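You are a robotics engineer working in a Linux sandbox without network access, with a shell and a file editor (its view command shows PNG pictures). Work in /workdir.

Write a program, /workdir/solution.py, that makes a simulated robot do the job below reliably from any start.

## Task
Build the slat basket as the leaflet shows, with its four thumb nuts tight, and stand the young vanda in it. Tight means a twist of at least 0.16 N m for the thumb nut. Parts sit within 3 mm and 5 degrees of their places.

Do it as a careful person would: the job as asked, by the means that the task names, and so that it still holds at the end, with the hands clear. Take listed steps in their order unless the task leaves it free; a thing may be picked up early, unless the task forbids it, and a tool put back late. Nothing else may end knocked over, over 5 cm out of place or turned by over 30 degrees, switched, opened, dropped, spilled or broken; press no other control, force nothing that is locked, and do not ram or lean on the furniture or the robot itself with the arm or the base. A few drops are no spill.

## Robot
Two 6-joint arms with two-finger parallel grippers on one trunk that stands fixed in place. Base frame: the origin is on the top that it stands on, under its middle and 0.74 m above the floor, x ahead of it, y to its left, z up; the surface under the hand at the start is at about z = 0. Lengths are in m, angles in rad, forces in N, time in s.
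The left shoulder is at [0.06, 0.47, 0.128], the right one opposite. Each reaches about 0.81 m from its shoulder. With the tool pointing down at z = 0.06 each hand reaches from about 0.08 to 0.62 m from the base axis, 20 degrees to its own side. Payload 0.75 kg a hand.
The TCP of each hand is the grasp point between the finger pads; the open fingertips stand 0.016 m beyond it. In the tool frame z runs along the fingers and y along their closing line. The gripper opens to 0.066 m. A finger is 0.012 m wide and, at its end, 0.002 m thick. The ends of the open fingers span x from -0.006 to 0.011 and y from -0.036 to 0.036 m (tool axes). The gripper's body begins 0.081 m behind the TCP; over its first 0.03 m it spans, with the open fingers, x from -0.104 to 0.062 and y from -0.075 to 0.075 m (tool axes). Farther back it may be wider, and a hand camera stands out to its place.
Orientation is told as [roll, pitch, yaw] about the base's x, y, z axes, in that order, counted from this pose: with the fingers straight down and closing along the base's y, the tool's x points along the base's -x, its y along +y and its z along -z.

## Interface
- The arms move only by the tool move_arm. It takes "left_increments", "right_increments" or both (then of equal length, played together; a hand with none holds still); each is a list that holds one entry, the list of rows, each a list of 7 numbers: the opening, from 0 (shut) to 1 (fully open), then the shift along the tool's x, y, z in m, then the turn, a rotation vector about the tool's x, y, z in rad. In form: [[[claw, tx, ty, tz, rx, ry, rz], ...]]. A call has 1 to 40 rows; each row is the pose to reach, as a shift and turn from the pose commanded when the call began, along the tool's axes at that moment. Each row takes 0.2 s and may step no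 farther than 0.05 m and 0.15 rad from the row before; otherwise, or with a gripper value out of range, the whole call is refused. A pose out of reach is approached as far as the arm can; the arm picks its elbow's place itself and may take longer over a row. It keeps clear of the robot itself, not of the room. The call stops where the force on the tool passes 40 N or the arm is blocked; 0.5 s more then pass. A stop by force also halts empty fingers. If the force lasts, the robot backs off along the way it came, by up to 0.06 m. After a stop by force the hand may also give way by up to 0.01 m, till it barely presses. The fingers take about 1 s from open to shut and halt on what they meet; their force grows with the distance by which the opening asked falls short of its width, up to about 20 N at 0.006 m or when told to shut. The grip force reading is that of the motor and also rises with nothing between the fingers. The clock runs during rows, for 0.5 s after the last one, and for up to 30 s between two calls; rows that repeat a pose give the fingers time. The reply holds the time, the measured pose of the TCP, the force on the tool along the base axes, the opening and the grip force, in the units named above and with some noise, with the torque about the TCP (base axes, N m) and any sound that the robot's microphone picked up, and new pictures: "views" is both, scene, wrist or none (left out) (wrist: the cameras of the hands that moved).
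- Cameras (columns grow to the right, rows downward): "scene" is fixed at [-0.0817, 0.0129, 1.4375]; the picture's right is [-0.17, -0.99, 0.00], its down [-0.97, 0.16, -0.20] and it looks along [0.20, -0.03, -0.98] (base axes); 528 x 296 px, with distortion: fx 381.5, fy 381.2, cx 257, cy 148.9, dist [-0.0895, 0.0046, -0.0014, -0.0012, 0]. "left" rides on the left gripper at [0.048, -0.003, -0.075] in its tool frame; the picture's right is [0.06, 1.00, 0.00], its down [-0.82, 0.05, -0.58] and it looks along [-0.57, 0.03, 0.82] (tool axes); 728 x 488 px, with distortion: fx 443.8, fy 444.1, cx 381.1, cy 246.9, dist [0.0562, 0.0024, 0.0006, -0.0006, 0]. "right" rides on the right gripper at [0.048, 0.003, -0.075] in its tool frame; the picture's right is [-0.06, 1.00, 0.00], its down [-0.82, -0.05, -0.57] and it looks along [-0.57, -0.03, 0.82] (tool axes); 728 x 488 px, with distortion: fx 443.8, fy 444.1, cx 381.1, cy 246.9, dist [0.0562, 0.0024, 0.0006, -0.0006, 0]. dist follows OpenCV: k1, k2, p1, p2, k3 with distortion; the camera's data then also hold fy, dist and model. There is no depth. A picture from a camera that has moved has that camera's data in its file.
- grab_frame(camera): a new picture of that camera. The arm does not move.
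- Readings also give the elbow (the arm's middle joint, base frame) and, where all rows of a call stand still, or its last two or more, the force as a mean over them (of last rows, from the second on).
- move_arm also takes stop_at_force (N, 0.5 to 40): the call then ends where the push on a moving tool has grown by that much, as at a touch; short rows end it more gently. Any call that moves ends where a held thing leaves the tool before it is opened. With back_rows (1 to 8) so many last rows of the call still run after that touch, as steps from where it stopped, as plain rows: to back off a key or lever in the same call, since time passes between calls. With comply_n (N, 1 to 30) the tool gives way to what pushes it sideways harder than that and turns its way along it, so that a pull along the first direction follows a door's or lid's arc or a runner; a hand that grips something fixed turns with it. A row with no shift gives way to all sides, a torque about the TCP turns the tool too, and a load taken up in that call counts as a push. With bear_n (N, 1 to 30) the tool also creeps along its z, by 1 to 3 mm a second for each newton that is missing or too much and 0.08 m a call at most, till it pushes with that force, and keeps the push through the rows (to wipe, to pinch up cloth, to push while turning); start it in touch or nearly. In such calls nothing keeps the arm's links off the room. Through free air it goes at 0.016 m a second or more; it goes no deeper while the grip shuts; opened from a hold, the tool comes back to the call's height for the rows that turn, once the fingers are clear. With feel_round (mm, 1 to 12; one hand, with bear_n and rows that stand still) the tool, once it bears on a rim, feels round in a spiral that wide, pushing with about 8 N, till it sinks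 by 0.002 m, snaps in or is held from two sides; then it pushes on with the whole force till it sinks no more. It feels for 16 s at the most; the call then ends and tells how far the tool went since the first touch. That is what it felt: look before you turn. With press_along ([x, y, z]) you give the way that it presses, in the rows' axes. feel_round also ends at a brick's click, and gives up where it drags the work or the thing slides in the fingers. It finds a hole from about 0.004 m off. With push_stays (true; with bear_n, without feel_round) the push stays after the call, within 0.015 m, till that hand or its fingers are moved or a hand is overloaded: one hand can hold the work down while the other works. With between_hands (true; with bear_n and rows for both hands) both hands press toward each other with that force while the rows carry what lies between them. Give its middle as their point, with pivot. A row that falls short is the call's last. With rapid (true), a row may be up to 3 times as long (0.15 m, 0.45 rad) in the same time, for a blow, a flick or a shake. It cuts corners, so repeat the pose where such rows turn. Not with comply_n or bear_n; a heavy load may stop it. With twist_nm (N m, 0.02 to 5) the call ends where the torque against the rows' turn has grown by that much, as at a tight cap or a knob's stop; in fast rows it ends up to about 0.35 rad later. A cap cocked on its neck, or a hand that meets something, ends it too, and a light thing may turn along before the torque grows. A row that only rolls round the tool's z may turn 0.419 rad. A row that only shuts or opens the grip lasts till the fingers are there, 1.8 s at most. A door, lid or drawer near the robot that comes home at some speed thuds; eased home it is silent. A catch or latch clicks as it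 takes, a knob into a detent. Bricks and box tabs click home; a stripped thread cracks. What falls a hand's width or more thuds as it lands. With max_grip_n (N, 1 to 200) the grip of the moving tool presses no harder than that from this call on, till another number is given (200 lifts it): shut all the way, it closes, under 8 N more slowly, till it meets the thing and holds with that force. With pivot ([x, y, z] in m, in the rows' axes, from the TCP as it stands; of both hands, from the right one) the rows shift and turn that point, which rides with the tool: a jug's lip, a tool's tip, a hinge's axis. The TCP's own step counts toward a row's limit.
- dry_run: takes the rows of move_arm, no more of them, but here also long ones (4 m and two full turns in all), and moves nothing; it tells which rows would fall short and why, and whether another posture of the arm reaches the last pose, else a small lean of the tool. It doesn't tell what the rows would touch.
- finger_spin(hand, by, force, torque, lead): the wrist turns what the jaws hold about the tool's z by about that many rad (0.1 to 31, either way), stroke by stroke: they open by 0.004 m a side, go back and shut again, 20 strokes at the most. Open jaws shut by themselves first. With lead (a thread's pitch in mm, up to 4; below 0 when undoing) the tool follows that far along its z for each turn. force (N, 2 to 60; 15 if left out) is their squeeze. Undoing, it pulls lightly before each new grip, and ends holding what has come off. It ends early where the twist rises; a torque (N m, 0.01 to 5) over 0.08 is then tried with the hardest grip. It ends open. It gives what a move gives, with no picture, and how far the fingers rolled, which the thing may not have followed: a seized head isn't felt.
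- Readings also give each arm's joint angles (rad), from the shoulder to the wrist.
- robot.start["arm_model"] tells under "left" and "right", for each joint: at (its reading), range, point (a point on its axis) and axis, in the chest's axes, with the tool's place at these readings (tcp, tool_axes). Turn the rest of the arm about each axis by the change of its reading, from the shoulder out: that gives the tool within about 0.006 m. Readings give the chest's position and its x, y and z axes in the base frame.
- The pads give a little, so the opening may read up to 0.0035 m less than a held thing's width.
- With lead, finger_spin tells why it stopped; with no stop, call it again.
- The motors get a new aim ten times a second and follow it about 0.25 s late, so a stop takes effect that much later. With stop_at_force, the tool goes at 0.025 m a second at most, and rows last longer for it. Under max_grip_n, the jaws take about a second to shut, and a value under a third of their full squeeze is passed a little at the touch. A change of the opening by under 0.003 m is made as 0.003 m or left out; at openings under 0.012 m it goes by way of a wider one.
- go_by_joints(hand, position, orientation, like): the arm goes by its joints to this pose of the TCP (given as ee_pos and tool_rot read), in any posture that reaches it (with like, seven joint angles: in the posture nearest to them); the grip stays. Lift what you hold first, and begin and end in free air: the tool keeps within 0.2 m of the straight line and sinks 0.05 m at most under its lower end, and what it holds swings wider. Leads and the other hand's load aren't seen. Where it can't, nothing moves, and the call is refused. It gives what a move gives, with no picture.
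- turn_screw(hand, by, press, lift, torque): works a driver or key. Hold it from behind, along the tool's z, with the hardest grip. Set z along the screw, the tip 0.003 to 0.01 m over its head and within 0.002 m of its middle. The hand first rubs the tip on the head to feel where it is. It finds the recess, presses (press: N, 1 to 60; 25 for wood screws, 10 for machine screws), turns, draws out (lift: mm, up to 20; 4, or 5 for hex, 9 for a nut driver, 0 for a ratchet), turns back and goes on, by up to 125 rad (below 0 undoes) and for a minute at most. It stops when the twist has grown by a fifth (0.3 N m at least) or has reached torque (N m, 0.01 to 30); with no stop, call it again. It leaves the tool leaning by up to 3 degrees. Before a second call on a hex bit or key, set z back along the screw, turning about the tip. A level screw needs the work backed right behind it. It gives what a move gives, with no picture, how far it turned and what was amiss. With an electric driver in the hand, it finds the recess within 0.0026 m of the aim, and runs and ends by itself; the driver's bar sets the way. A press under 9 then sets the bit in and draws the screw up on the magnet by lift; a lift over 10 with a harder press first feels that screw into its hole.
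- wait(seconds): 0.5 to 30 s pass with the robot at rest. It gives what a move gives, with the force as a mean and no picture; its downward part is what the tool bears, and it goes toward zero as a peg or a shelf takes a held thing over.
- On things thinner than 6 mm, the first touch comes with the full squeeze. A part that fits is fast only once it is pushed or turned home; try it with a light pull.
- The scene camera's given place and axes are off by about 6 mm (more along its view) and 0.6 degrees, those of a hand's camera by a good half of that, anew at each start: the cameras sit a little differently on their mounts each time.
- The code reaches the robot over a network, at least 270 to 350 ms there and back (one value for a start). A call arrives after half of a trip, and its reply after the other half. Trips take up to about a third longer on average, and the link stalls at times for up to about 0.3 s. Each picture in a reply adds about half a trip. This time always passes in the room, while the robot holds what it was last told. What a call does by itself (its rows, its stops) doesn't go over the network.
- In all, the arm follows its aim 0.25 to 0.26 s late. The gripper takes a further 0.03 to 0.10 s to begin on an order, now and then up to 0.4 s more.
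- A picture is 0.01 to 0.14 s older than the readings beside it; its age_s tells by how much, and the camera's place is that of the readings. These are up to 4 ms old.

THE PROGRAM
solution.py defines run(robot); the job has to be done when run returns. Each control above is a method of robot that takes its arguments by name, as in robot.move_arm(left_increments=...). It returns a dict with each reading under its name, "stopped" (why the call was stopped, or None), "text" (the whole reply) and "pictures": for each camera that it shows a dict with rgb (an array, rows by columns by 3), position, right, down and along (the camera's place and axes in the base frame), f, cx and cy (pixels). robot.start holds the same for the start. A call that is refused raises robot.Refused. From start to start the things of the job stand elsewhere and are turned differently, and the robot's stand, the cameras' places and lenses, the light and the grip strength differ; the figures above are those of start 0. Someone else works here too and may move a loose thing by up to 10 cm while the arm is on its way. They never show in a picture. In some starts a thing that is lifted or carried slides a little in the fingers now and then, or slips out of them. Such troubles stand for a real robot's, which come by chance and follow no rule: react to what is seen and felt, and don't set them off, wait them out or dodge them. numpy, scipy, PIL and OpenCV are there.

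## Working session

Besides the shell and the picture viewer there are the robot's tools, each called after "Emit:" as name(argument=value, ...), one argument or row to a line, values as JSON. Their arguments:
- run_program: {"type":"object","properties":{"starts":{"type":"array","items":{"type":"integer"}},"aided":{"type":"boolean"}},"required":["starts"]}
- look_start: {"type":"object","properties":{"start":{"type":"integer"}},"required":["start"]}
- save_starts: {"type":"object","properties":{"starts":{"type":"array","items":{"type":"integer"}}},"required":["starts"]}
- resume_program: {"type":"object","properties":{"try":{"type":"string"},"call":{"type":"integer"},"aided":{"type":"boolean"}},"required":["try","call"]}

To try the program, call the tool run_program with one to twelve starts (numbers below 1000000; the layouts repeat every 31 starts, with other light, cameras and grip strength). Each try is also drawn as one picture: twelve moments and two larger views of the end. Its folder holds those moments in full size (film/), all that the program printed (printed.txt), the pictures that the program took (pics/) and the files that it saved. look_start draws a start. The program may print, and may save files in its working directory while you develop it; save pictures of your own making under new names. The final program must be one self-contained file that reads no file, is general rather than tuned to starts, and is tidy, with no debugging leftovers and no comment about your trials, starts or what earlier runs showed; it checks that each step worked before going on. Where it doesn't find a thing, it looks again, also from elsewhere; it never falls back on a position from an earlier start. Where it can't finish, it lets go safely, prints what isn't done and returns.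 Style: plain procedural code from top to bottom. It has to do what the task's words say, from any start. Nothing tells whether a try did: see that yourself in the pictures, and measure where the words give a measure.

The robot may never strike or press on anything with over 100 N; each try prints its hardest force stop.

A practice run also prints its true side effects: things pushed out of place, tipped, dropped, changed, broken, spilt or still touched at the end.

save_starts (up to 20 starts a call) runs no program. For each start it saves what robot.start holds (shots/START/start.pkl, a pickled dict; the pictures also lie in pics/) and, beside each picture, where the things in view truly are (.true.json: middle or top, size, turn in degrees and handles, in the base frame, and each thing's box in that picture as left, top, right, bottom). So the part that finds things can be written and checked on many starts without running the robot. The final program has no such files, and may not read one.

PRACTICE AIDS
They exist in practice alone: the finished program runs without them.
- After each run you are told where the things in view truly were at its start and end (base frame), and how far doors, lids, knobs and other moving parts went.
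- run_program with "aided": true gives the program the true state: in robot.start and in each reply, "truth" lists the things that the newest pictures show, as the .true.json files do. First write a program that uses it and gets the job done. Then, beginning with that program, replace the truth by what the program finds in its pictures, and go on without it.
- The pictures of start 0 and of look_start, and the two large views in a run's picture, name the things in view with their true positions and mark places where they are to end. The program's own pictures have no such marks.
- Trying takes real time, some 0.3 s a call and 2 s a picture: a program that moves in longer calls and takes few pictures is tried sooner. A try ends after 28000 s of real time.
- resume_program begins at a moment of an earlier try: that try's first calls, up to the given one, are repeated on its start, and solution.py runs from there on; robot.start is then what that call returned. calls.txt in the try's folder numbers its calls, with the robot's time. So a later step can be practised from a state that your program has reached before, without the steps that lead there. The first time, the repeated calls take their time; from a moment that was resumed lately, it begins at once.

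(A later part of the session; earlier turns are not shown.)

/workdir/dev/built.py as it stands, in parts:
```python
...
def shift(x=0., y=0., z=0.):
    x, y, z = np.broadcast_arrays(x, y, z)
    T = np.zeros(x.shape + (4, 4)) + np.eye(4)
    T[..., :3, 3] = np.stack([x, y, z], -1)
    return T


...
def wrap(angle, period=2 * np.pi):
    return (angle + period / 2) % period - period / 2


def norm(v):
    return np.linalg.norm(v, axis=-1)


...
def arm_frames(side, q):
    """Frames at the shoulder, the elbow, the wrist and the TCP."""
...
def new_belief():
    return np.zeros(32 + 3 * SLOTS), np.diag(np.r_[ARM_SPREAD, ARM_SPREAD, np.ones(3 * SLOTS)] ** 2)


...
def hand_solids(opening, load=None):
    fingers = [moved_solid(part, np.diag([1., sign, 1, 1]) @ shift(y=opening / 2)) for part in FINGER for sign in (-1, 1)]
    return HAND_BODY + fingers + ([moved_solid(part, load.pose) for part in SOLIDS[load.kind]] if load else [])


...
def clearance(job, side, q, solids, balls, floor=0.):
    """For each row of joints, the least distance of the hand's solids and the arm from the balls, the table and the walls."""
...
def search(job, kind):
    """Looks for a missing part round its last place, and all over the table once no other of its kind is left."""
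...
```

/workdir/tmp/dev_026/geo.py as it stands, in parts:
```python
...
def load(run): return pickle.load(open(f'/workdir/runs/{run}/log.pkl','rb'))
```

Emit:
run_program(
  starts=[0,1,2,3],
  aided=true,
)

```text
start 0: the program ran to its end; ended at 65 s after 172 calls; force stops 0; side effects: none; picture: runs/027_start0/film.png
truly, at the start (base frame, m): dark slat middle [0.456, -0.209, 0.007], turned -1.0 degrees; dark slat middle [0.429, -0.162, 0.007], turned -1.0 degrees; pale slat middle [0.45, 0.315, 0.007], turned 154.0 degrees; pale slat middle [0.275, 0.216, 0.007], turned 0.0 degrees; pale slat middle [0.337, -0.1, 0.007], turned -16.0 degrees; pale slat middle [0.263, -0.154, 0.007], turned -1.0 degrees; dark slat middle [0.447, 0.196, 0.007], turned -7.0 degrees; dark slat middle [0.221, 0.398, 0.007], turned -175.0 degrees; pale slat middle [0.107, 0.175, 0.007], turned 157.0 degrees; pale slat middle [0.23, -0.295, 0.007], turned 178.0 degrees; pale slat middle [0.214, -0.197, 0.007], turned -3.0 degrees; pale slat middle [0.24, 0.256, 0.007], turned 1.0 degrees; hanger strap middle [0.288, 0.316, 0.03], turned -8.0 degrees; hanger strap middle [0.262, -0.249, 0.03], turned 175.0 degrees; young vanda middle [0.295, -0.412, 0.1], turned -68.0 degrees; thumb nut middle [0.375, 0.144, 0.006], turned -80.0 degrees
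truly, at the end (base frame, m): dark slat middle [0.456, -0.209, 0.007], turned -1.0 degrees; dark slat middle [0.429, -0.162, 0.007], turned -1.0 degrees; pale slat middle [0.45, 0.315, 0.007], turned 154.0 degrees; pale slat middle [0.275, 0.216, 0.007], turned 0.0 degrees; pale slat middle [0.337, -0.1, 0.007], turned -16.0 degrees; pale slat middle [0.263, -0.154, 0.007], turned -1.0 degrees; dark slat middle [0.447, 0.196, 0.007], turned -7.0 degrees; dark slat middle [0.221, 0.398, 0.007], turned -175.0 degrees; pale slat middle [0.107, 0.175, 0.007], turned 157.0 degrees; pale slat middle [0.23, -0.295, 0.007], turned 178.0 degrees; pale slat middle [0.214, -0.197, 0.007], turned -3.0 degrees; pale slat middle [0.24, 0.256, 0.007], turned 1.0 degrees; hanger strap middle [0.288, 0.316, 0.03], turned -8.0 degrees; hanger strap middle [0.262, -0.249, 0.03], turned 175.0 degrees; young vanda middle [0.295, -0.412, 0.1], turned -68.0 degrees; thumb nut middle [0.375, 0.144, 0.006], turned -80.0 degrees
168

start 1: the program ran to its end; ended at 73 s after 169 calls; force stops 0; side effects: none; picture: runs/027_start1/film.png
truly, at the start (base frame, m): dark slat middle [0.331, -0.194, 0.007], turned 3.0 degrees; dark slat middle [0.487, 0.045, 0.007], turned -91.0 degrees; pale slat middle [0.392, 0.201, 0.007], turned 179.0 degrees; pale slat middle [0.225, 0.221, 0.007], turned 169.0 degrees; pale slat middle [0.136, 0.005, 0.007], turned -59.0 degrees; pale slat middle [0.275, -0.145, 0.007], turned 1.0 degrees; dark slat middle [0.465, 0.298, 0.007], turned -124.0 degrees; dark slat middle [0.437, 0.155, 0.007], turned 8.0 degrees; pale slat middle [0.263, 0.15, 0.007], turned -2.0 degrees; pale slat middle [0.121, -0.234, 0.007], turned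 28.0 degrees; pale slat middle [0.267, -0.093, 0.007], turned 0.0 degrees; pale slat middle [0.35, 0.405, 0.007], turned -121.0 degrees; hanger strap middle [0.255, 0.301, 0.03], turned 7.0 degrees; hanger strap middle [0.219, -0.363, 0.03], turned 160.0 degrees; young vanda middle [0.486, -0.393, 0.1], turned -159.0 degrees; thumb nut middle [0.222, 0.063, 0.006], turned 172.0 degrees
truly, at the end (base frame, m): dark slat middle [0.331, -0.194, 0.007], turned 3.0 degrees; dark slat middle [0.487, 0.045, 0.007], turned -91.0 degrees; pale slat middle [0.392, 0.201, 0.007], turned 179.0 degrees; pale slat middle [0.225, 0.221, 0.007], turned 169.0 degrees; pale slat middle [0.136, 0.005, 0.007], turned -59.0 degrees; pale slat middle [0.275, -0.145, 0.007], turned 1.0 degrees; dark slat middle [0.465, 0.298, 0.007], turned -124.0 degrees; dark slat middle [0.437, 0.155, 0.007], turned 8.0 degrees; pale slat middle [0.263, 0.15, 0.007], turned -2.0 degrees; pale slat middle [0.121, -0.234, 0.007], turned 28.0 degrees; pale slat middle [0.267, -0.093, 0.007], turned 0.0 degrees; pale slat middle [0.35, 0.405, 0.007], turned -121.0 degrees; hanger strap middle [0.255, 0.301, 0.03], turned 7.0 degrees; hanger strap middle [0.219, -0.363, 0.03], turned 160.0 degrees; young vanda middle [0.486, -0.393, 0.1], turned -159.0 degrees; thumb nut middle [0.222, 0.063, 0.006], turned 172.0 degrees
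165

start 2: the program ran to its end; ended at 70 s after 159 calls; force stops 0; side effects: none; picture: runs/027_start2/film.png
truly, at the start (base frame, m): dark slat middle [0.27, -0.413, 0.007], turned 31.0 degrees; dark slat middle [0.477, -0.018, 0.007], turned -89.0 degrees; pale slat middle [0.384, 0.281, 0.007], turned 86.0 degrees; pale slat middle [0.252, 0.066, 0.007], turned -88.0 degrees; pale slat middle [0.451, -0.338, 0.007], turned -76.0 degrees; pale slat middle [0.156, -0.08, 0.007], turned 4.0 degrees; dark slat middle [0.441, 0.16, 0.007], turned -12.0 degrees; dark slat middle [0.443, 0.088, 0.007], turned 2.0 degrees; pale slat middle [0.255, 0.359, 0.007], turned -156.0 degrees; pale slat middle [0.402, -0.207, 0.007], turned 178.0 degrees; pale slat middle [0.284, -0.148, 0.007], turned -12.0 degrees; pale slat middle [0.528, 0.324, 0.007], turned 2.0 degrees; hanger strap middle [0.278, 0.264, 0.03], turned 0.0 degrees; hanger strap middle [0.246, -0.264, 0.03], turned -3.0 degrees; young vanda middle [0.536, -0.375, 0.1], turned 96.0 degrees; thumb nut middle [0.484, 0.232, 0.006], turned 58.0 degrees
truly, at the end (base frame, m): dark slat middle [0.27, -0.413, 0.007], turned 31.0 degrees; dark slat middle [0.477, -0.018, 0.007], turned -89.0 degrees; pale slat middle [0.384, 0.281, 0.007], turned 86.0 degrees; pale slat middle [0.252, 0.066, 0.007], turned -88.0 degrees; pale slat middle [0.451, -0.338, 0.007], turned -76.0 degrees; pale slat middle [0.156, -0.08, 0.007], turned 4.0 degrees; dark slat middle [0.441, 0.16, 0.007], turned -12.0 degrees; dark slat middle [0.443, 0.088, 0.007], turned 2.0 degrees; pale slat middle [0.255, 0.359, 0.007], turned -156.0 degrees; pale slat middle [0.402, -0.207, 0.007], turned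 178.0 degrees; pale slat middle [0.284, -0.148, 0.007], turned -12.0 degrees; pale slat middle [0.528, 0.324, 0.007], turned 2.0 degrees; hanger strap middle [0.278, 0.264, 0.03], turned 0.0 degrees; hanger strap middle [0.246, -0.264, 0.03], turned -3.0 degrees; young vanda middle [0.536, -0.375, 0.1], turned 96.0 degrees; thumb nut middle [0.484, 0.232, 0.006], turned 58.0 degrees
155

start 3: the program ran to its end; ended at 69 s after 168 calls; force stops 0; side effects: none; picture: runs/027_start3/film.png
truly, at the start (base frame, m): dark slat middle [0.404, -0.119, 0.007], turned -7.0 degrees; dark slat middle [0.357, -0.29, 0.007], turned -77.0 degrees; pale slat middle [0.461, 0.308, 0.007], turned 3.0 degrees; pale slat middle [0.171, 0.057, 0.007], turned 90.0 degrees; pale slat middle [0.443, -0.056, 0.007], turned -1.0 degrees; pale slat middle [0.22, -0.091, 0.007], turned -159.0 degrees; dark slat middle [0.439, 0.257, 0.007], turned 9.0 degrees; dark slat middle [0.373, 0.196, 0.007], turned 5.0 degrees; pale slat middle [0.486, 0.422, 0.007], turned -10.0 degrees; pale slat middle [0.376, -0.021, 0.007], turned 1.0 degrees; pale slat middle [0.233, -0.189, 0.007], turned 168.0 degrees; pale slat middle [0.225, 0.403, 0.007], turned 2.0 degrees; hanger strap middle [0.29, 0.309, 0.03], turned 125.0 degrees; hanger strap middle [0.252, -0.322, 0.03], turned 132.0 degrees; young vanda middle [0.574, -0.287, 0.1], turned 73.0 degrees; thumb nut middle [0.102, 0.082, 0.006], turned -54.0 degrees
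truly, at the end (base frame, m): dark slat middle [0.404, -0.119, 0.007], turned -7.0 degrees; dark slat middle [0.357, -0.29, 0.007], turned -77.0 degrees; pale slat middle [0.461, 0.308, 0.007], turned 3.0 degrees; pale slat middle [0.171, 0.057, 0.007], turned 90.0 degrees; pale slat middle [0.443, -0.056, 0.007], turned -1.0 degrees; pale slat middle [0.22, -0.091, 0.007], turned -159.0 degrees; dark slat middle [0.439, 0.257, 0.007], turned 9.0 degrees; dark slat middle [0.373, 0.196, 0.007], turned 5.0 degrees; pale slat middle [0.486, 0.422, 0.007], turned -10.0 degrees; pale slat middle [0.376, -0.021, 0.007], turned 1.0 degrees; pale slat middle [0.233, -0.189, 0.007], turned 168.0 degrees; pale slat middle [0.225, 0.403, 0.007], turned 2.0 degrees; hanger strap middle [0.29, 0.309, 0.03], turned 125.0 degrees; hanger strap middle [0.252, -0.322, 0.03], turned 132.0 degrees; young vanda middle [0.574, -0.287, 0.1], turned 73.0 degrees; thumb nut middle [0.102, 0.082, 0.006], turned -54.0 degrees
164
```

```bash
cd /workdir; python3 -c "
import pickle,numpy as np
np.set_printoptions(precision=2,suppress=True)
o=pickle.load(open('runs/027_start0/dry.pkl','rb'))
print(o[0][-1].keys())
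for x in o[:14]: print(x[0],np.array(x[1:6]),x[-1]['text'][:700]); print()
"
```

```text
dict_keys(['stopped', 'text', 'left hand would fall short', 'truth', 'pictures'])
left [-1.61  0.06  0.58  0.34  0.11] left hand would fall short: row 23, 24, 25, 26, 27, 28, 29, 30, 31, 32 (row 23: the arm would meet the robot's body; short by 0.004 m and 0.0 rad; no clear posture reaches the last pose from here)

right [ 1.06  0.2   1.64 -0.42 -0.1 ] every row is in reach

left [-0.21  0.01 -2.35  0.03 -0.06] left hand would fall short: row 22, 23, 24, 25, 26, 27, 28, 29, 30, 31, 32 (row 22: the arm would meet the robot's body; short by 0.01 m and 0.0 rad; no clear posture reaches the last pose from here)

right [ 0.57  0.01  1.87  0.07 -0.03] right hand would fall short: row 20, 21, 22, 23, 24, 25, 26, 27, 28, 29, 30, 31, 32 (row 20: the arm would meet the robot's body; short by 0.007 m and 0.0 rad; no clear posture reaches the last pose from here)

right [-0.46  0.12  0.22  0.31  0.2 ] right hand would fall short: row 29, 30, 31, 32 (row 29: the arm would meet the robot's body; short by 0.005 m and 0.0 rad; no clear posture reaches the last pose from here)

left [-1.19  0.01  2.94 -0.21  0.09] left hand would fall short: row 8, 9, 10, 11, 12, 13, 14, 15, 16, 17, 18, 19, 20, 21, 22, 23, 24, 25, 26, 27, 28, 29, 30, 31, 32 (row 8: joint 6 at its end (1 is at the shoulder); short by 0.013 m and 0.942 rad; no clear posture reaches the last pose from here)

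left [-0.6   0.06 -2.12  0.11 -0.04] left hand would fall short: row 22, 23, 24, 25, 26, 27, 28, 29, 30, 31, 32 (row 22: the arm would meet the robot's body; short by 0.009 m and 0.0 rad; no clear posture reaches the last pose from here)

left [-1.51  0.12 -0.42  0.29  0.13] left hand would fall short: row 29, 30, 31, 32 (row 29: the arm would meet the robot's body; short by 0.011 m and 0.0 rad; no clear posture reaches the last pose from here)

right [ 1.69  0.01  2.32 -0.62  0.02] right hand would fall short: row 7, 8, 9, 25, 26, 27, 28, 29, 30, 31, 32 (row 7: the arm would meet the robot's body; short by 0.006 m and 0.017 rad; no clear posture reaches the last pose from here)

right [-0.2   0.01 -2.58 -0.29 -0.15] right hand would fall short: row 21, 22, 23, 24, 25, 26, 27, 28, 29, 30, 31, 32 (row 21: the arm would meet the robot's body; short by 0.008 m and 0.0 rad; no clear posture reaches the last pose from here)

left [ 0.    0.01  0.74  0.46 -0.09] left hand would fall short: row 18, 19, 20, 21, 22, 23, 24, 25, 26, 27, 28, 29, 30, 31, 32 (row 18: the arm would meet the robot's body; short by 0.006 m and 0.0 rad; no clear posture reaches the last pose from here)

left [ 0.7   0.01  2.8  -0.29  0.05] left hand would fall short: row 19, 20, 21, 22, 23, 24, 25, 26, 27, 28, 29, 30, 31, 32 (row 19: the arm would meet the robot's body; short by 0.008 m and 0.0 rad; no clear posture reaches the last pose from here)

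left [ 0.4   0.01 -0.07 -0.5  -0.02] left hand would fall short: row 26, 27, 28, 29, 30, 31, 32 (row 26: the arm would meet the robot's body; short by 0.009 m and 0.0 rad; no clear posture reaches the last pose from here)

left [-1.5   0.12  0.09 -0.24 -0.19] left hand would fall short: row 28, 29, 30, 31, 32 (row 28: the arm would meet the robot's body; short by 0.005 m and 0.0 rad; no clear posture reaches the last pose from here)
```

```bash
cd /workdir && cat > tmp/t37.py <<'EOF'
import sys; sys.path.insert(0,'/workdir/dev')
from m_job import *
import pickle,glob,re,collections
np.set_printoptions(precision=3,suppress=True,linewidth=200)
B=[];OK=[];why=collections.Counter()
for f in glob.glob('runs/027_start*/dry.pkl'):
    for side,az,z,yaw,lean,sway,q,rep in pickle.load(open(f,'rb')):
        t=rep['text']; m=re.search(r'row ([\d, ]+) \(row (\d+): ([^;]*); short by ([\d.]+) m',t)
        if not m:
            if 'every' in t: OK+= [(side,x) for x in q[7:]]
            why[t[:20]]+=1; continue
        k=int(m[2])-1; why[m[3]]+=1
        OK+=[(side,x) for x in q[7:k]]
        if k>7 and 'body' in m[3]:
            s=min(float(m[4])/.01,1); B.append((side,q[k]+s*(q[k-1]-q[k]),az,z,yaw,lean,sway))
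print(why,len(B),len(OK))
pickle.dump((B,OK),open('tmp/self.pkl','wb'))
import matplotlib
EOF
python3 tmp/t37.py; cat > tmp/t38.py <<'EOF'
import sys; sys.path.insert(0,'/workdir/dev')
from m_job import *
import pickle
np.set_printoptions(precision=3,suppress=True,linewidth=200)
B,OK=pickle.load(open('tmp/self.pkl','rb'))
job=Record(room=shift(.35),); job.mean,job.cover=new_belief()
rows=[]
for side,q,az,z,yaw,lean,sway in B:
    sh,el,wr,tcp=arm_frames(side,q)
    c=clearance(job,side,q,hand_solids(.029),FIXTURES,-1)[0]
    rows.append((z,norm(tcp[:2,3]-SHOULDER[side][:2]),norm(wr[:2,3]-SHOULDER[side][:2]),wr[2,3],wrap(yaw-az),lean,az*(1 if side=='left' else -1),c,q[1],q[2],q[4],q[5]))
rows=np.array(rows)
for z in (.015,.06,.12,.2):
    r=rows[rows[:,0]==z]; r=r[np.argsort(r[:,4])]
    print(z,len(r)); print(r[::max(1,len(r)//45),1:])
EOF
python3 tmp/t38.py
```

```text
Counter({"the arm would meet the robot's body": 494, 'every row is in reac': 83, 'joint 6 at its end (1 is at the shoulder)': 71, "the arm can't take that pose from this posture": 3, 'joint 1 at its end (1 is at the shoulder)': 1}) 492 9699
0.015 274
[[ 0.176  0.164  0.213 -3.009 -0.084 -1.218 -0.007 -0.336  2.719  0.713  2.728]
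 [ 0.22   0.192  0.208 -2.774 -0.226 -0.176  0.035 -0.214  2.637  0.636  2.24 ]
 [ 0.138  0.239  0.186 -2.601  0.523  0.244  0.022  0.006  2.501  1.174  2.796]
 [ 0.145  0.22   0.199 -2.488  0.373 -0.47   0.032 -0.093  2.553  1.074  2.664]
 [ 0.157  0.23   0.184 -2.381  0.543  0.324  0.004 -0.012  2.537  1.113  2.995]
 [ 0.154  0.239  0.178 -2.221  0.617 -0.615  0.039  0.034  2.51   1.16   2.856]
 [ 0.165  0.229  0.197 -2.007  0.412 -0.469  0.04  -0.059  2.526  1.058  2.476]
 [ 0.199  0.191  0.197 -1.898 -0.427 -0.738  0.04  -0.172  2.653  0.812  1.016]
 [ 0.185  0.177  0.214 -1.766  0.031 -0.742  0.04  -0.291  2.676  0.719  1.856]
 [ 0.17   0.187  0.213 -1.638  0.113  0.171  0.039 -0.249  2.646  0.841  1.849]
 [ 0.199  0.172  0.206 -1.486  0.26  -0.185  0.04  -0.276  2.705  0.666  2.114]
 [ 0.189  0.193  0.187 -1.374  0.537 -1.428  0.04  -0.123  2.658  0.906  2.41 ]
 [ 0.178  0.186  0.215 -1.274 -0.02  -1.898  0.04  -0.258  2.646  0.796  1.257]
 [ 0.177  0.225  0.178 -1.166 -0.598 -0.478  0.04  -0.002  2.557  1.07   0.304]
 [ 0.22   0.172  0.178 -1.083  0.606 -0.705  0.04  -0.147  2.737  0.742  2.426]
 [ 0.196  0.199  0.185 -0.977  0.521 -1.928  0.04  -0.1    2.639  0.908  2.076]
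 [ 0.19   0.13   0.199 -0.802  0.382 -1.591  0.033 -0.412  2.843  0.523  1.596]
 [ 0.15   0.217  0.203 -0.663 -0.285 -0.441  0.037 -0.119  2.562  1.039  0.604]
 [ 0.14   0.221  0.19  -0.573 -0.496 -1.402  0.024 -0.058  2.561  1.11   0.144]
 [ 0.159  0.158  0.214 -0.452  0.046 -0.981  0.039 -0.36   2.734  0.774  0.658]
 [ 0.124  0.237  0.176 -0.307 -0.629 -0.262  0.024  0.035  2.518  1.212  0.035]
 [ 0.166  0.17   0.214 -0.225  0.01   0.376  0.04  -0.315  2.699  0.787  0.446]
 [ 0.127  0.169  0.21  -0.117 -0.212 -1.912  0.02  -0.305  2.708  0.95   0.047]
 [ 0.18   0.16   0.213  0.095  0.112  0.578  0.04  -0.351  2.731  0.668 -0.302]
 [ 0.2    0.113  0.184  0.262  0.557  0.351  0.017 -0.401  2.92   0.468 -1.665]
 [ 0.16   0.145  0.214  0.405  0.053 -1.269  0.03  -0.417  2.775  0.71  -0.276]
 [ 0.155  0.181  0.213  0.505 -0.119  0.488  0.029 -0.272  2.666  0.878 -0.483]
 [ 0.149  0.182  0.21   0.611 -0.211 -0.375  0.04  -0.257  2.667  0.914 -0.346]
 [ 0.16   0.18   0.21   0.71  -0.191  0.1    0.04  -0.262  2.671  0.869 -0.338]
 [ 0.18   0.168  0.211  0.797  0.177 -0.598  0.04  -0.311  2.709  0.722 -1.214]
 [ 0.2    0.176  0.186  0.859  0.528 -0.244  0.04  -0.177  2.717  0.8   -2.05 ]
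 [ 0.15   0.213  0.197  0.957 -0.416 -1.486  0.033 -0.11   2.582  1.044 -0.489]
 [ 0.217  0.168  0.197  1.078  0.412  0.606  0.032 -0.249  2.73   0.596 -2.008]
 [ 0.158  0.228  0.195  1.204 -0.414 -1.185  0.04  -0.057  2.533  1.075 -0.734]
 [ 0.196  0.164  0.212  1.33   0.013 -1.439  0.04  -0.33   2.719  0.594 -1.253]
 [ 0.19   0.172  0.212  1.48   0.149 -1.293  0.04  -0.297  2.694  0.683 -1.821]
 [ 0.2    0.188  0.198  1.58   0.388  0.27   0.04  -0.187  2.663  0.787 -2.417]
 [ 0.215  0.184  0.183  1.761 -0.541  0.25   0.011 -0.136  2.692  0.785 -0.597]
 [ 0.188  0.214  0.184  1.946 -0.532 -0.594  0.04  -0.056  2.592  0.985 -0.945]
 [ 0.2    0.185  0.202  2.059 -0.353  0.696  0.04  -0.216  2.668  0.748 -1.292]
 [ 0.15   0.243  0.178  2.159  0.613 -1.946  0.038  0.044  2.496  1.18  -2.743]
 [ 0.18   0.176  0.214  2.292 -0.087 -0.497  0.04  -0.291  2.679  0.746 -2.076]
 [ 0.2    0.166  0.182  2.372 -0.574  0.015  0.035 -0.185  2.754  0.789 -1.042]
 [ 0.16   0.173  0.212  2.493  0.129  0.56   0.007 -0.297  2.691  0.833 -2.776]
 [ 0.239  0.174  0.195  2.643 -0.443 -1.484  0.04  -0.221  2.711  0.483 -1.677]
 [ 0.256  0.162  0.175  2.827 -0.634 -0.505  0.023 -0.162  2.774  0.484 -1.139]]
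0.06 107
[[ 0.186  0.126  0.245 -3.106 -0.345 -1.703 -0.017 -0.626  2.762  0.769  2.536]
 [ 0.19   0.128  0.236 -2.921 -0.452 -1.485 -0.012 -0.585  2.777  0.812  2.023]
 [ 0.13   0.214  0.24  -2.714  0.445  0.675  0.006 -0.245  2.517  1.312  2.882]
 [ 0.187  0.111  0.244 -2.678 -0.384  0.267 -0.013 -0.698  2.8    0.665  2.457]
 [ 0.13   0.193  0.248 -2.586  0.34  -0.862  0.03  -0.343  2.568  1.249  2.78 ]
 [ 0.167  0.152  0.241 -2.473 -0.391  0.576  0.026 -0.49   2.702  1.031  1.625]
 [ 0.184  0.123  0.237 -2.412 -0.48  -0.606  0.025 -0.612  2.788  0.832  1.575]
 [ 0.178  0.122  0.25  -2.368 -0.29   0.408  0.024 -0.658  2.759  0.783  2.06 ]
 [ 0.174  0.127  0.245 -2.356 -0.391 -0.078  0.022 -0.618  2.761  0.878  1.677]
 [ 0.15   0.248  0.22  -2.304  0.642  0.62  -0.041 -0.078  2.433  1.386  2.795]
 [ 0.164  0.153  0.258 -2.242  0.044  0.065  0.032 -0.535  2.661  0.974  2.448]
 [ 0.169  0.189  0.25  -2.001 -0.257 -0.588  0.035 -0.366  2.577  1.099  1.494]
 [ 0.175  0.17   0.228 -1.818 -0.565  0.167  0.027 -0.368  2.673  1.097  0.84 ]
 [ 0.16   0.221  0.221 -1.557 -0.621 -2.098  0.04  -0.164  2.524  1.294  0.73 ]
 [ 0.17   0.207  0.232 -1.443  0.52  -0.78   0.04  -0.245  2.552  1.202  2.231]
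 [ 0.17   0.135  0.253 -1.328  0.211 -1.199  0.015 -0.605  2.721  0.889  1.715]
 [ 0.17   0.197  0.234 -1.219 -0.49   0.399  0.036 -0.286  2.582  1.17   0.473]
 [ 0.16   0.173  0.257 -1.117 -0.165 -1.602  0.028 -0.448  2.61   1.064  0.847]
 [ 0.184  0.143  0.235 -0.988  0.499 -1.077  0.019 -0.51   2.74   0.932  1.907]
 [ 0.144  0.179  0.256 -0.909 -0.19  -1.077  0.032 -0.419  2.594  1.151  0.738]
 [ 0.15   0.237  0.236 -0.741 -0.478 -0.268  0.04  -0.16   2.449  1.325  0.452]
 [ 0.177  0.1    0.243 -0.699  0.368 -1.219  0.025 -0.76   2.829  0.698  0.977]
 [ 0.156  0.172  0.253 -0.661 -0.189 -1.525  0.04  -0.442  2.621  1.092  0.252]
 [ 0.145  0.145  0.259 -0.604  0.045  0.29   0.024 -0.576  2.681  1.04   0.748]
 [ 0.145  0.142  0.259 -0.569  0.045 -0.817  0.024 -0.589  2.688  1.032  0.685]
 [ 0.145  0.156  0.259 -0.464 -0.032 -0.49   0.029 -0.528  2.653  1.071  0.522]
 [ 0.139  0.213  0.241 -0.255 -0.411 -0.569  0.04  -0.251  2.518  1.286 -0.029]
 [ 0.14   0.07   0.245 -0.179  0.389 -0.336 -0.015 -0.958  2.885  0.9    0.619]
 [ 0.125  0.135  0.26   0.016 -0.048 -1.84   0.005 -0.624  2.706  1.108 -0.003]
 [ 0.128  0.101  0.256  0.032  0.156 -1.978 -0.008 -0.79   2.793  1.031 -0.383]
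 [ 0.14   0.236  0.231  0.226 -0.525  0.22   0.04  -0.15   2.46   1.356  0.01 ]
 [ 0.144  0.128  0.257  0.393  0.146 -0.674  0.017 -0.651  2.73   1.007 -0.726]
 [ 0.147  0.157  0.259  0.459 -0.063 -1.082  0.03  -0.52   2.648  1.067 -0.386]
 [ 0.137  0.223  0.237  0.546 -0.483 -0.26   0.04  -0.206  2.494  1.322 -0.274]
 [ 0.154  0.183  0.256  0.785 -0.194 -0.003  0.04  -0.404  2.582  1.123 -0.572]
 [ 0.15   0.19   0.253  0.876 -0.263 -1.809  0.04  -0.37   2.569  1.165 -0.593]
 [ 0.16   0.166  0.257  0.977 -0.154  0.191  0.03  -0.476  2.631  1.044 -0.663]
 [ 0.17   0.172  0.251  1.014 -0.235 -1.081  0.036 -0.432  2.624  1.041 -0.503]
 [ 0.17   0.156  0.249  1.131  0.332 -1.032  0.02  -0.496  2.675  0.994 -1.751]
 [ 0.155  0.196  0.253  1.142 -0.232  0.154  0.036 -0.347  2.549  1.163 -0.892]
 [ 0.188  0.178  0.222  1.19   0.626 -1.082  0.035 -0.317  2.662  1.085 -2.262]
 [ 0.174  0.161  0.25   1.398 -0.264 -0.28   0.025 -0.48   2.659  0.984 -0.848]
 [ 0.159  0.203  0.247  1.52  -0.32  -0.21   0.038 -0.304  2.539  1.187 -1.062]
 [ 0.166  0.164  0.239  1.555  0.441 -1.486  0.02  -0.43   2.67   1.08  -2.349]
 [ 0.15   0.211  0.226  1.62   0.577 -1.141  0.032 -0.214  2.551  1.284 -2.402]
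 [ 0.165  0.205  0.253  1.74   0.219  0.527  0.031 -0.312  2.523  1.156 -2.022]
 [ 0.178  0.167  0.235  1.869 -0.496 -0.918  0.028 -0.408  2.672  1.046 -0.986]
 [ 0.169  0.2    0.234  1.919  0.495  0.3    0.039 -0.277  2.573  1.181 -2.648]
 [ 0.185  0.16   0.238  2.076 -0.469 -0.588  0.029 -0.444  2.685  0.977 -1.221]
 [ 0.154  0.214  0.247  2.192  0.335 -1.612  0.04  -0.268  2.506  1.229 -2.477]
 [ 0.164  0.217  0.235  2.254  0.477  0.21   0.03  -0.224  2.517  1.237 -2.834]
 [ 0.149  0.147  0.26   2.388  0.019 -1.043  0.019 -0.568  2.676  1.024 -2.47 ]
 [ 0.14   0.178  0.254  2.686  0.233  0.516  0.014 -0.417  2.601  1.168 -2.928]
 [ 0.214  0.122  0.235  2.933 -0.499 -0.815 -0.014 -0.614  2.796  0.51  -2.526]]
0.12 92
[[ 0.07   0.046  0.315 -3.069 -0.185 -0.546 -0.009 -1.175  2.693  1.579  2.383]
 [ 0.149  0.063  0.3   -2.727 -0.426  0.383 -0.019 -1.081  2.725  1.054  2.644]
 [ 0.09   0.095  0.311 -2.161 -0.274  0.129 -0.005 -0.915  2.643  1.531  1.491]
 [ 0.107  0.066  0.306 -2.144 -0.352 -1.139 -0.007 -1.064  2.7    1.442  1.396]
 [ 0.116  0.134  0.289 -2.09  -0.544 -0.021  0.008 -0.694  2.63   1.541  1.099]
 [ 0.097  0.131  0.316 -2.053 -0.015  0.197  0.013 -0.749  2.563  1.503  1.885]
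 [ 0.099  0.126  0.31  -1.848 -0.28  -1.538  0.01  -0.764  2.59   1.519  1.292]
 [ 0.1    0.113  0.314 -1.754 -0.231 -0.192  0.009 -0.831  2.604  1.482  1.286]
 [ 0.1    0.158  0.294 -1.482 -0.501 -0.987  0.014 -0.593  2.56   1.593  0.769]
 [ 0.104  0.121  0.314 -1.338 -0.238  0.658  0.013 -0.793  2.589  1.475  0.908]
 [ 0.1    0.059  0.315 -1.132  0.069 -0.218 -0.008 -1.104  2.678  1.362  1.043]
 [ 0.098  0.079  0.319 -1.114  0.01  -1.241 -0.002 -0.997  2.642  1.406  1.02 ]
 [ 0.099  0.195  0.283 -0.999 -0.613  0.497 -0.004 -0.423  2.491  1.651  0.456]
 [ 0.094  0.112  0.319 -0.824 -0.098 -1.262  0.005 -0.839  2.591  1.481  0.722]
 [ 0.097  0.04   0.31  -0.798  0.278  0.684 -0.017 -1.207  2.714  1.392  1.222]
 [ 0.089  0.145  0.312 -0.695 -0.221 -0.529  0.008 -0.678  2.544  1.561  0.675]
 [ 0.08   0.063  0.318 -0.379  0.119  0.485 -0.007 -1.085  2.664  1.487  0.635]
 [ 0.078  0.104  0.318 -0.203 -0.129  0.668  0.    -0.877  2.607  1.541  0.181]
 [ 0.068  0.059  0.318 -0.169  0.088 -2.054 -0.013 -1.104  2.669  1.558  0.58 ]
 [ 0.075  0.062  0.314 -0.139  0.158  0.527 -0.009 -1.087  2.677  1.566  0.817]
 [ 0.074  0.172  0.294 -0.042 -0.512 -0.349  0.002 -0.536  2.528  1.665 -0.054]
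 [ 0.07   0.09   0.317  0.008 -0.077 -0.109 -0.005 -0.943  2.632  1.572 -0.332]
 [ 0.124  0.054  0.285  0.089  0.571 -1.851 -0.018 -1.125  2.784  1.513 -1.343]
 [ 0.074  0.087  0.317  0.148 -0.059  0.692 -0.005 -0.959  2.637  1.555  0.226]
 [ 0.11   0.038  0.299  0.321  0.461 -1.875 -0.016 -1.223  2.752  1.426 -1.171]
 [ 0.079  0.175  0.294  0.377 -0.502 -1.464  0.004 -0.523  2.517  1.654 -0.237]
 [ 0.138  0.048  0.281  0.504  0.629 -1.899 -0.002 -1.162  2.803  1.37  -1.546]
 [ 0.08   0.177  0.294  0.625 -0.481 -1.021  0.004 -0.516  2.514  1.654 -0.44 ]
 [ 0.095  0.1    0.306  0.686  0.313  0.465 -0.004 -0.882  2.649  1.543 -1.509]
 [ 0.099  0.105  0.302  0.868  0.403 -0.626 -0.006 -0.855  2.654  1.551 -1.777]
 [ 0.096  0.127  0.317  0.999 -0.097 -0.978  0.009 -0.765  2.566  1.499 -0.972]
 [ 0.1    0.115  0.31   1.093  0.288 -1.51   0.005 -0.814  2.612  1.507 -1.719]
 [ 0.104  0.089  0.313  1.279  0.261 -0.723  0.002 -0.947  2.648  1.442 -1.844]
 [ 0.1    0.076  0.318  1.486  0.079 -0.44   0.004 -1.016  2.651  1.394 -1.671]
 [ 0.099  0.172  0.282  1.512 -0.619 -0.54   0.013 -0.51   2.556  1.635 -0.684]
 [ 0.105  0.081  0.311  1.591 -0.235 -1.501 -0.001 -0.986  2.665  1.436 -0.985]
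 [ 0.099  0.117  0.317  1.662 -0.15   0.018  0.011 -0.814  2.588  1.476 -1.365]
 [ 0.104  0.139  0.311  1.746  0.284 -0.487  0.017 -0.707  2.56   1.507 -2.179]
 [ 0.095  0.147  0.311  1.914  0.231 -1.2    0.013 -0.67   2.542  1.545 -2.16 ]
 [ 0.099  0.131  0.296  1.977 -0.471 -0.029  0.004 -0.72   2.619  1.581 -1.079]
 [ 0.094  0.081  0.318  2.166 -0.149  0.413 -0.004 -0.991  2.644  1.445 -1.844]
 [ 0.1    0.087  0.314  2.202 -0.229  0.202 -0.001 -0.957  2.645  1.447 -1.698]
 [ 0.095  0.193  0.282  2.228  0.628  0.63   0.019 -0.429  2.5    1.66  -2.77 ]
 [ 0.118  0.099  0.293  2.473 -0.506  0.526  0.005 -0.873  2.691  1.502 -1.421]
 [ 0.08   0.086  0.319  2.577  0.069  0.007 -0.003 -0.963  2.632  1.514 -2.801]
 [ 0.079  0.132  0.312  2.672  0.269 -0.057  0.004 -0.739  2.572  1.579 -2.797]]
0.2 19
[[ 0.074  0.083  0.367 -2.588 -0.562 -0.197  0.04  -0.98   2.477  2.057  1.117]
 [ 0.074  0.125  0.362 -2.117 -0.596 -2.068  0.04  -0.803  2.431  2.014  0.977]
 [ 0.07   0.077  0.38  -1.317  0.431 -0.133  0.034 -1.001  2.439  1.978  2.449]
 [ 0.067  0.129  0.365 -1.281 -0.572 -1.279  0.037 -0.787  2.413  2.018  0.351]
 [ 0.085  0.112  0.361 -1.14   0.631  0.126  0.04  -0.857  2.455  1.99   2.301]
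 [ 0.078  0.069  0.378 -0.907  0.468  0.581  0.038 -1.035  2.453  1.962  2.105]
 [ 0.085  0.037  0.376 -0.821  0.452 -1.408  0.038 -1.17   2.483  1.987  2.188]
 [ 0.084  0.045  0.378 -0.635  0.467 -1.162  0.04  -1.133  2.472  1.956  1.93 ]
 [ 0.064  0.02   0.388 -0.54   0.328 -0.587  0.032 -1.223  2.446  1.949  1.827]
 [ 0.066  0.055  0.379 -0.231  0.419  0.562  0.033 -1.092  2.461  2.056  1.769]
 [ 0.079  0.05   0.372  0.404  0.526 -1.71   0.037 -1.117  2.489  2.077 -1.999]
 [ 0.075  0.021  0.384  0.551  0.39  -1.318  0.036 -1.226  2.464  1.956 -1.889]
 [ 0.065  0.049  0.389  0.769  0.326 -1.457  0.034 -1.108  2.43   1.924 -1.841]
 [ 0.084  0.109  0.357  0.779  0.65   0.632  0.039 -0.868  2.474  2.02  -2.1  ]
 [ 0.08   0.045  0.378  0.823  0.45  -1.496  0.036 -1.136  2.472  1.995 -2.176]
 [ 0.085  0.074  0.373  0.901  0.518  0.326  0.04  -1.016  2.464  1.958 -2.112]
 [ 0.09   0.1    0.361  1.183  0.623 -1.     0.04  -0.908  2.474  1.984 -2.373]
 [ 0.064  0.072  0.385  2.285 -0.371  0.22   0.04  -1.017  2.424  1.958 -1.209]
 [ 0.065  0.085  0.38   2.379 -0.416  0.138  0.04  -0.967  2.429  1.987 -1.23 ]]Traceback (most recent call last):
  File "/workdir/tmp/t37.py", line 18, in <module>
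    import matplotlib
ModuleNotFoundError: No module named 'matplotlib'
```

```bash
cd /workdir; ls; ls dev; wc -l dev/m_*.py; df -h . | tail -1; free -m
```

```text
dev
pics
runs
shots
solution.py
start0
tmp
__pycache__
build.py
built.py
dbg.py
ds.py
edge.py
ex.py
exp.py
geo.py
kin.py
lab.py
ls.py
m_edge.py
m_est.py
m_find.py
m_job.py
m_kin.py
m_look.py
m_move.py
m_nut.py
m_part.py
m_plan.py
m_rods.py
m_shape.py
rec.py
replay.py
sheet.py
tu.py
   167 dev/m_edge.py
   169 dev/m_est.py
   334 dev/m_find.py
    95 dev/m_job.py
   117 dev/m_kin.py
   207 dev/m_look.py
   145 dev/m_move.py
   272 dev/m_nut.py
   315 dev/m_part.py
   155 dev/m_plan.py
   149 dev/m_rods.py
    57 dev/m_shape.py
  2182 total
/dev/vda        252G   20G   62G  25% /
               total        used        free      shared  buff/cache   available
Mem:            3984         344        3650          13         222        3639
Swap:              0           0           0
```

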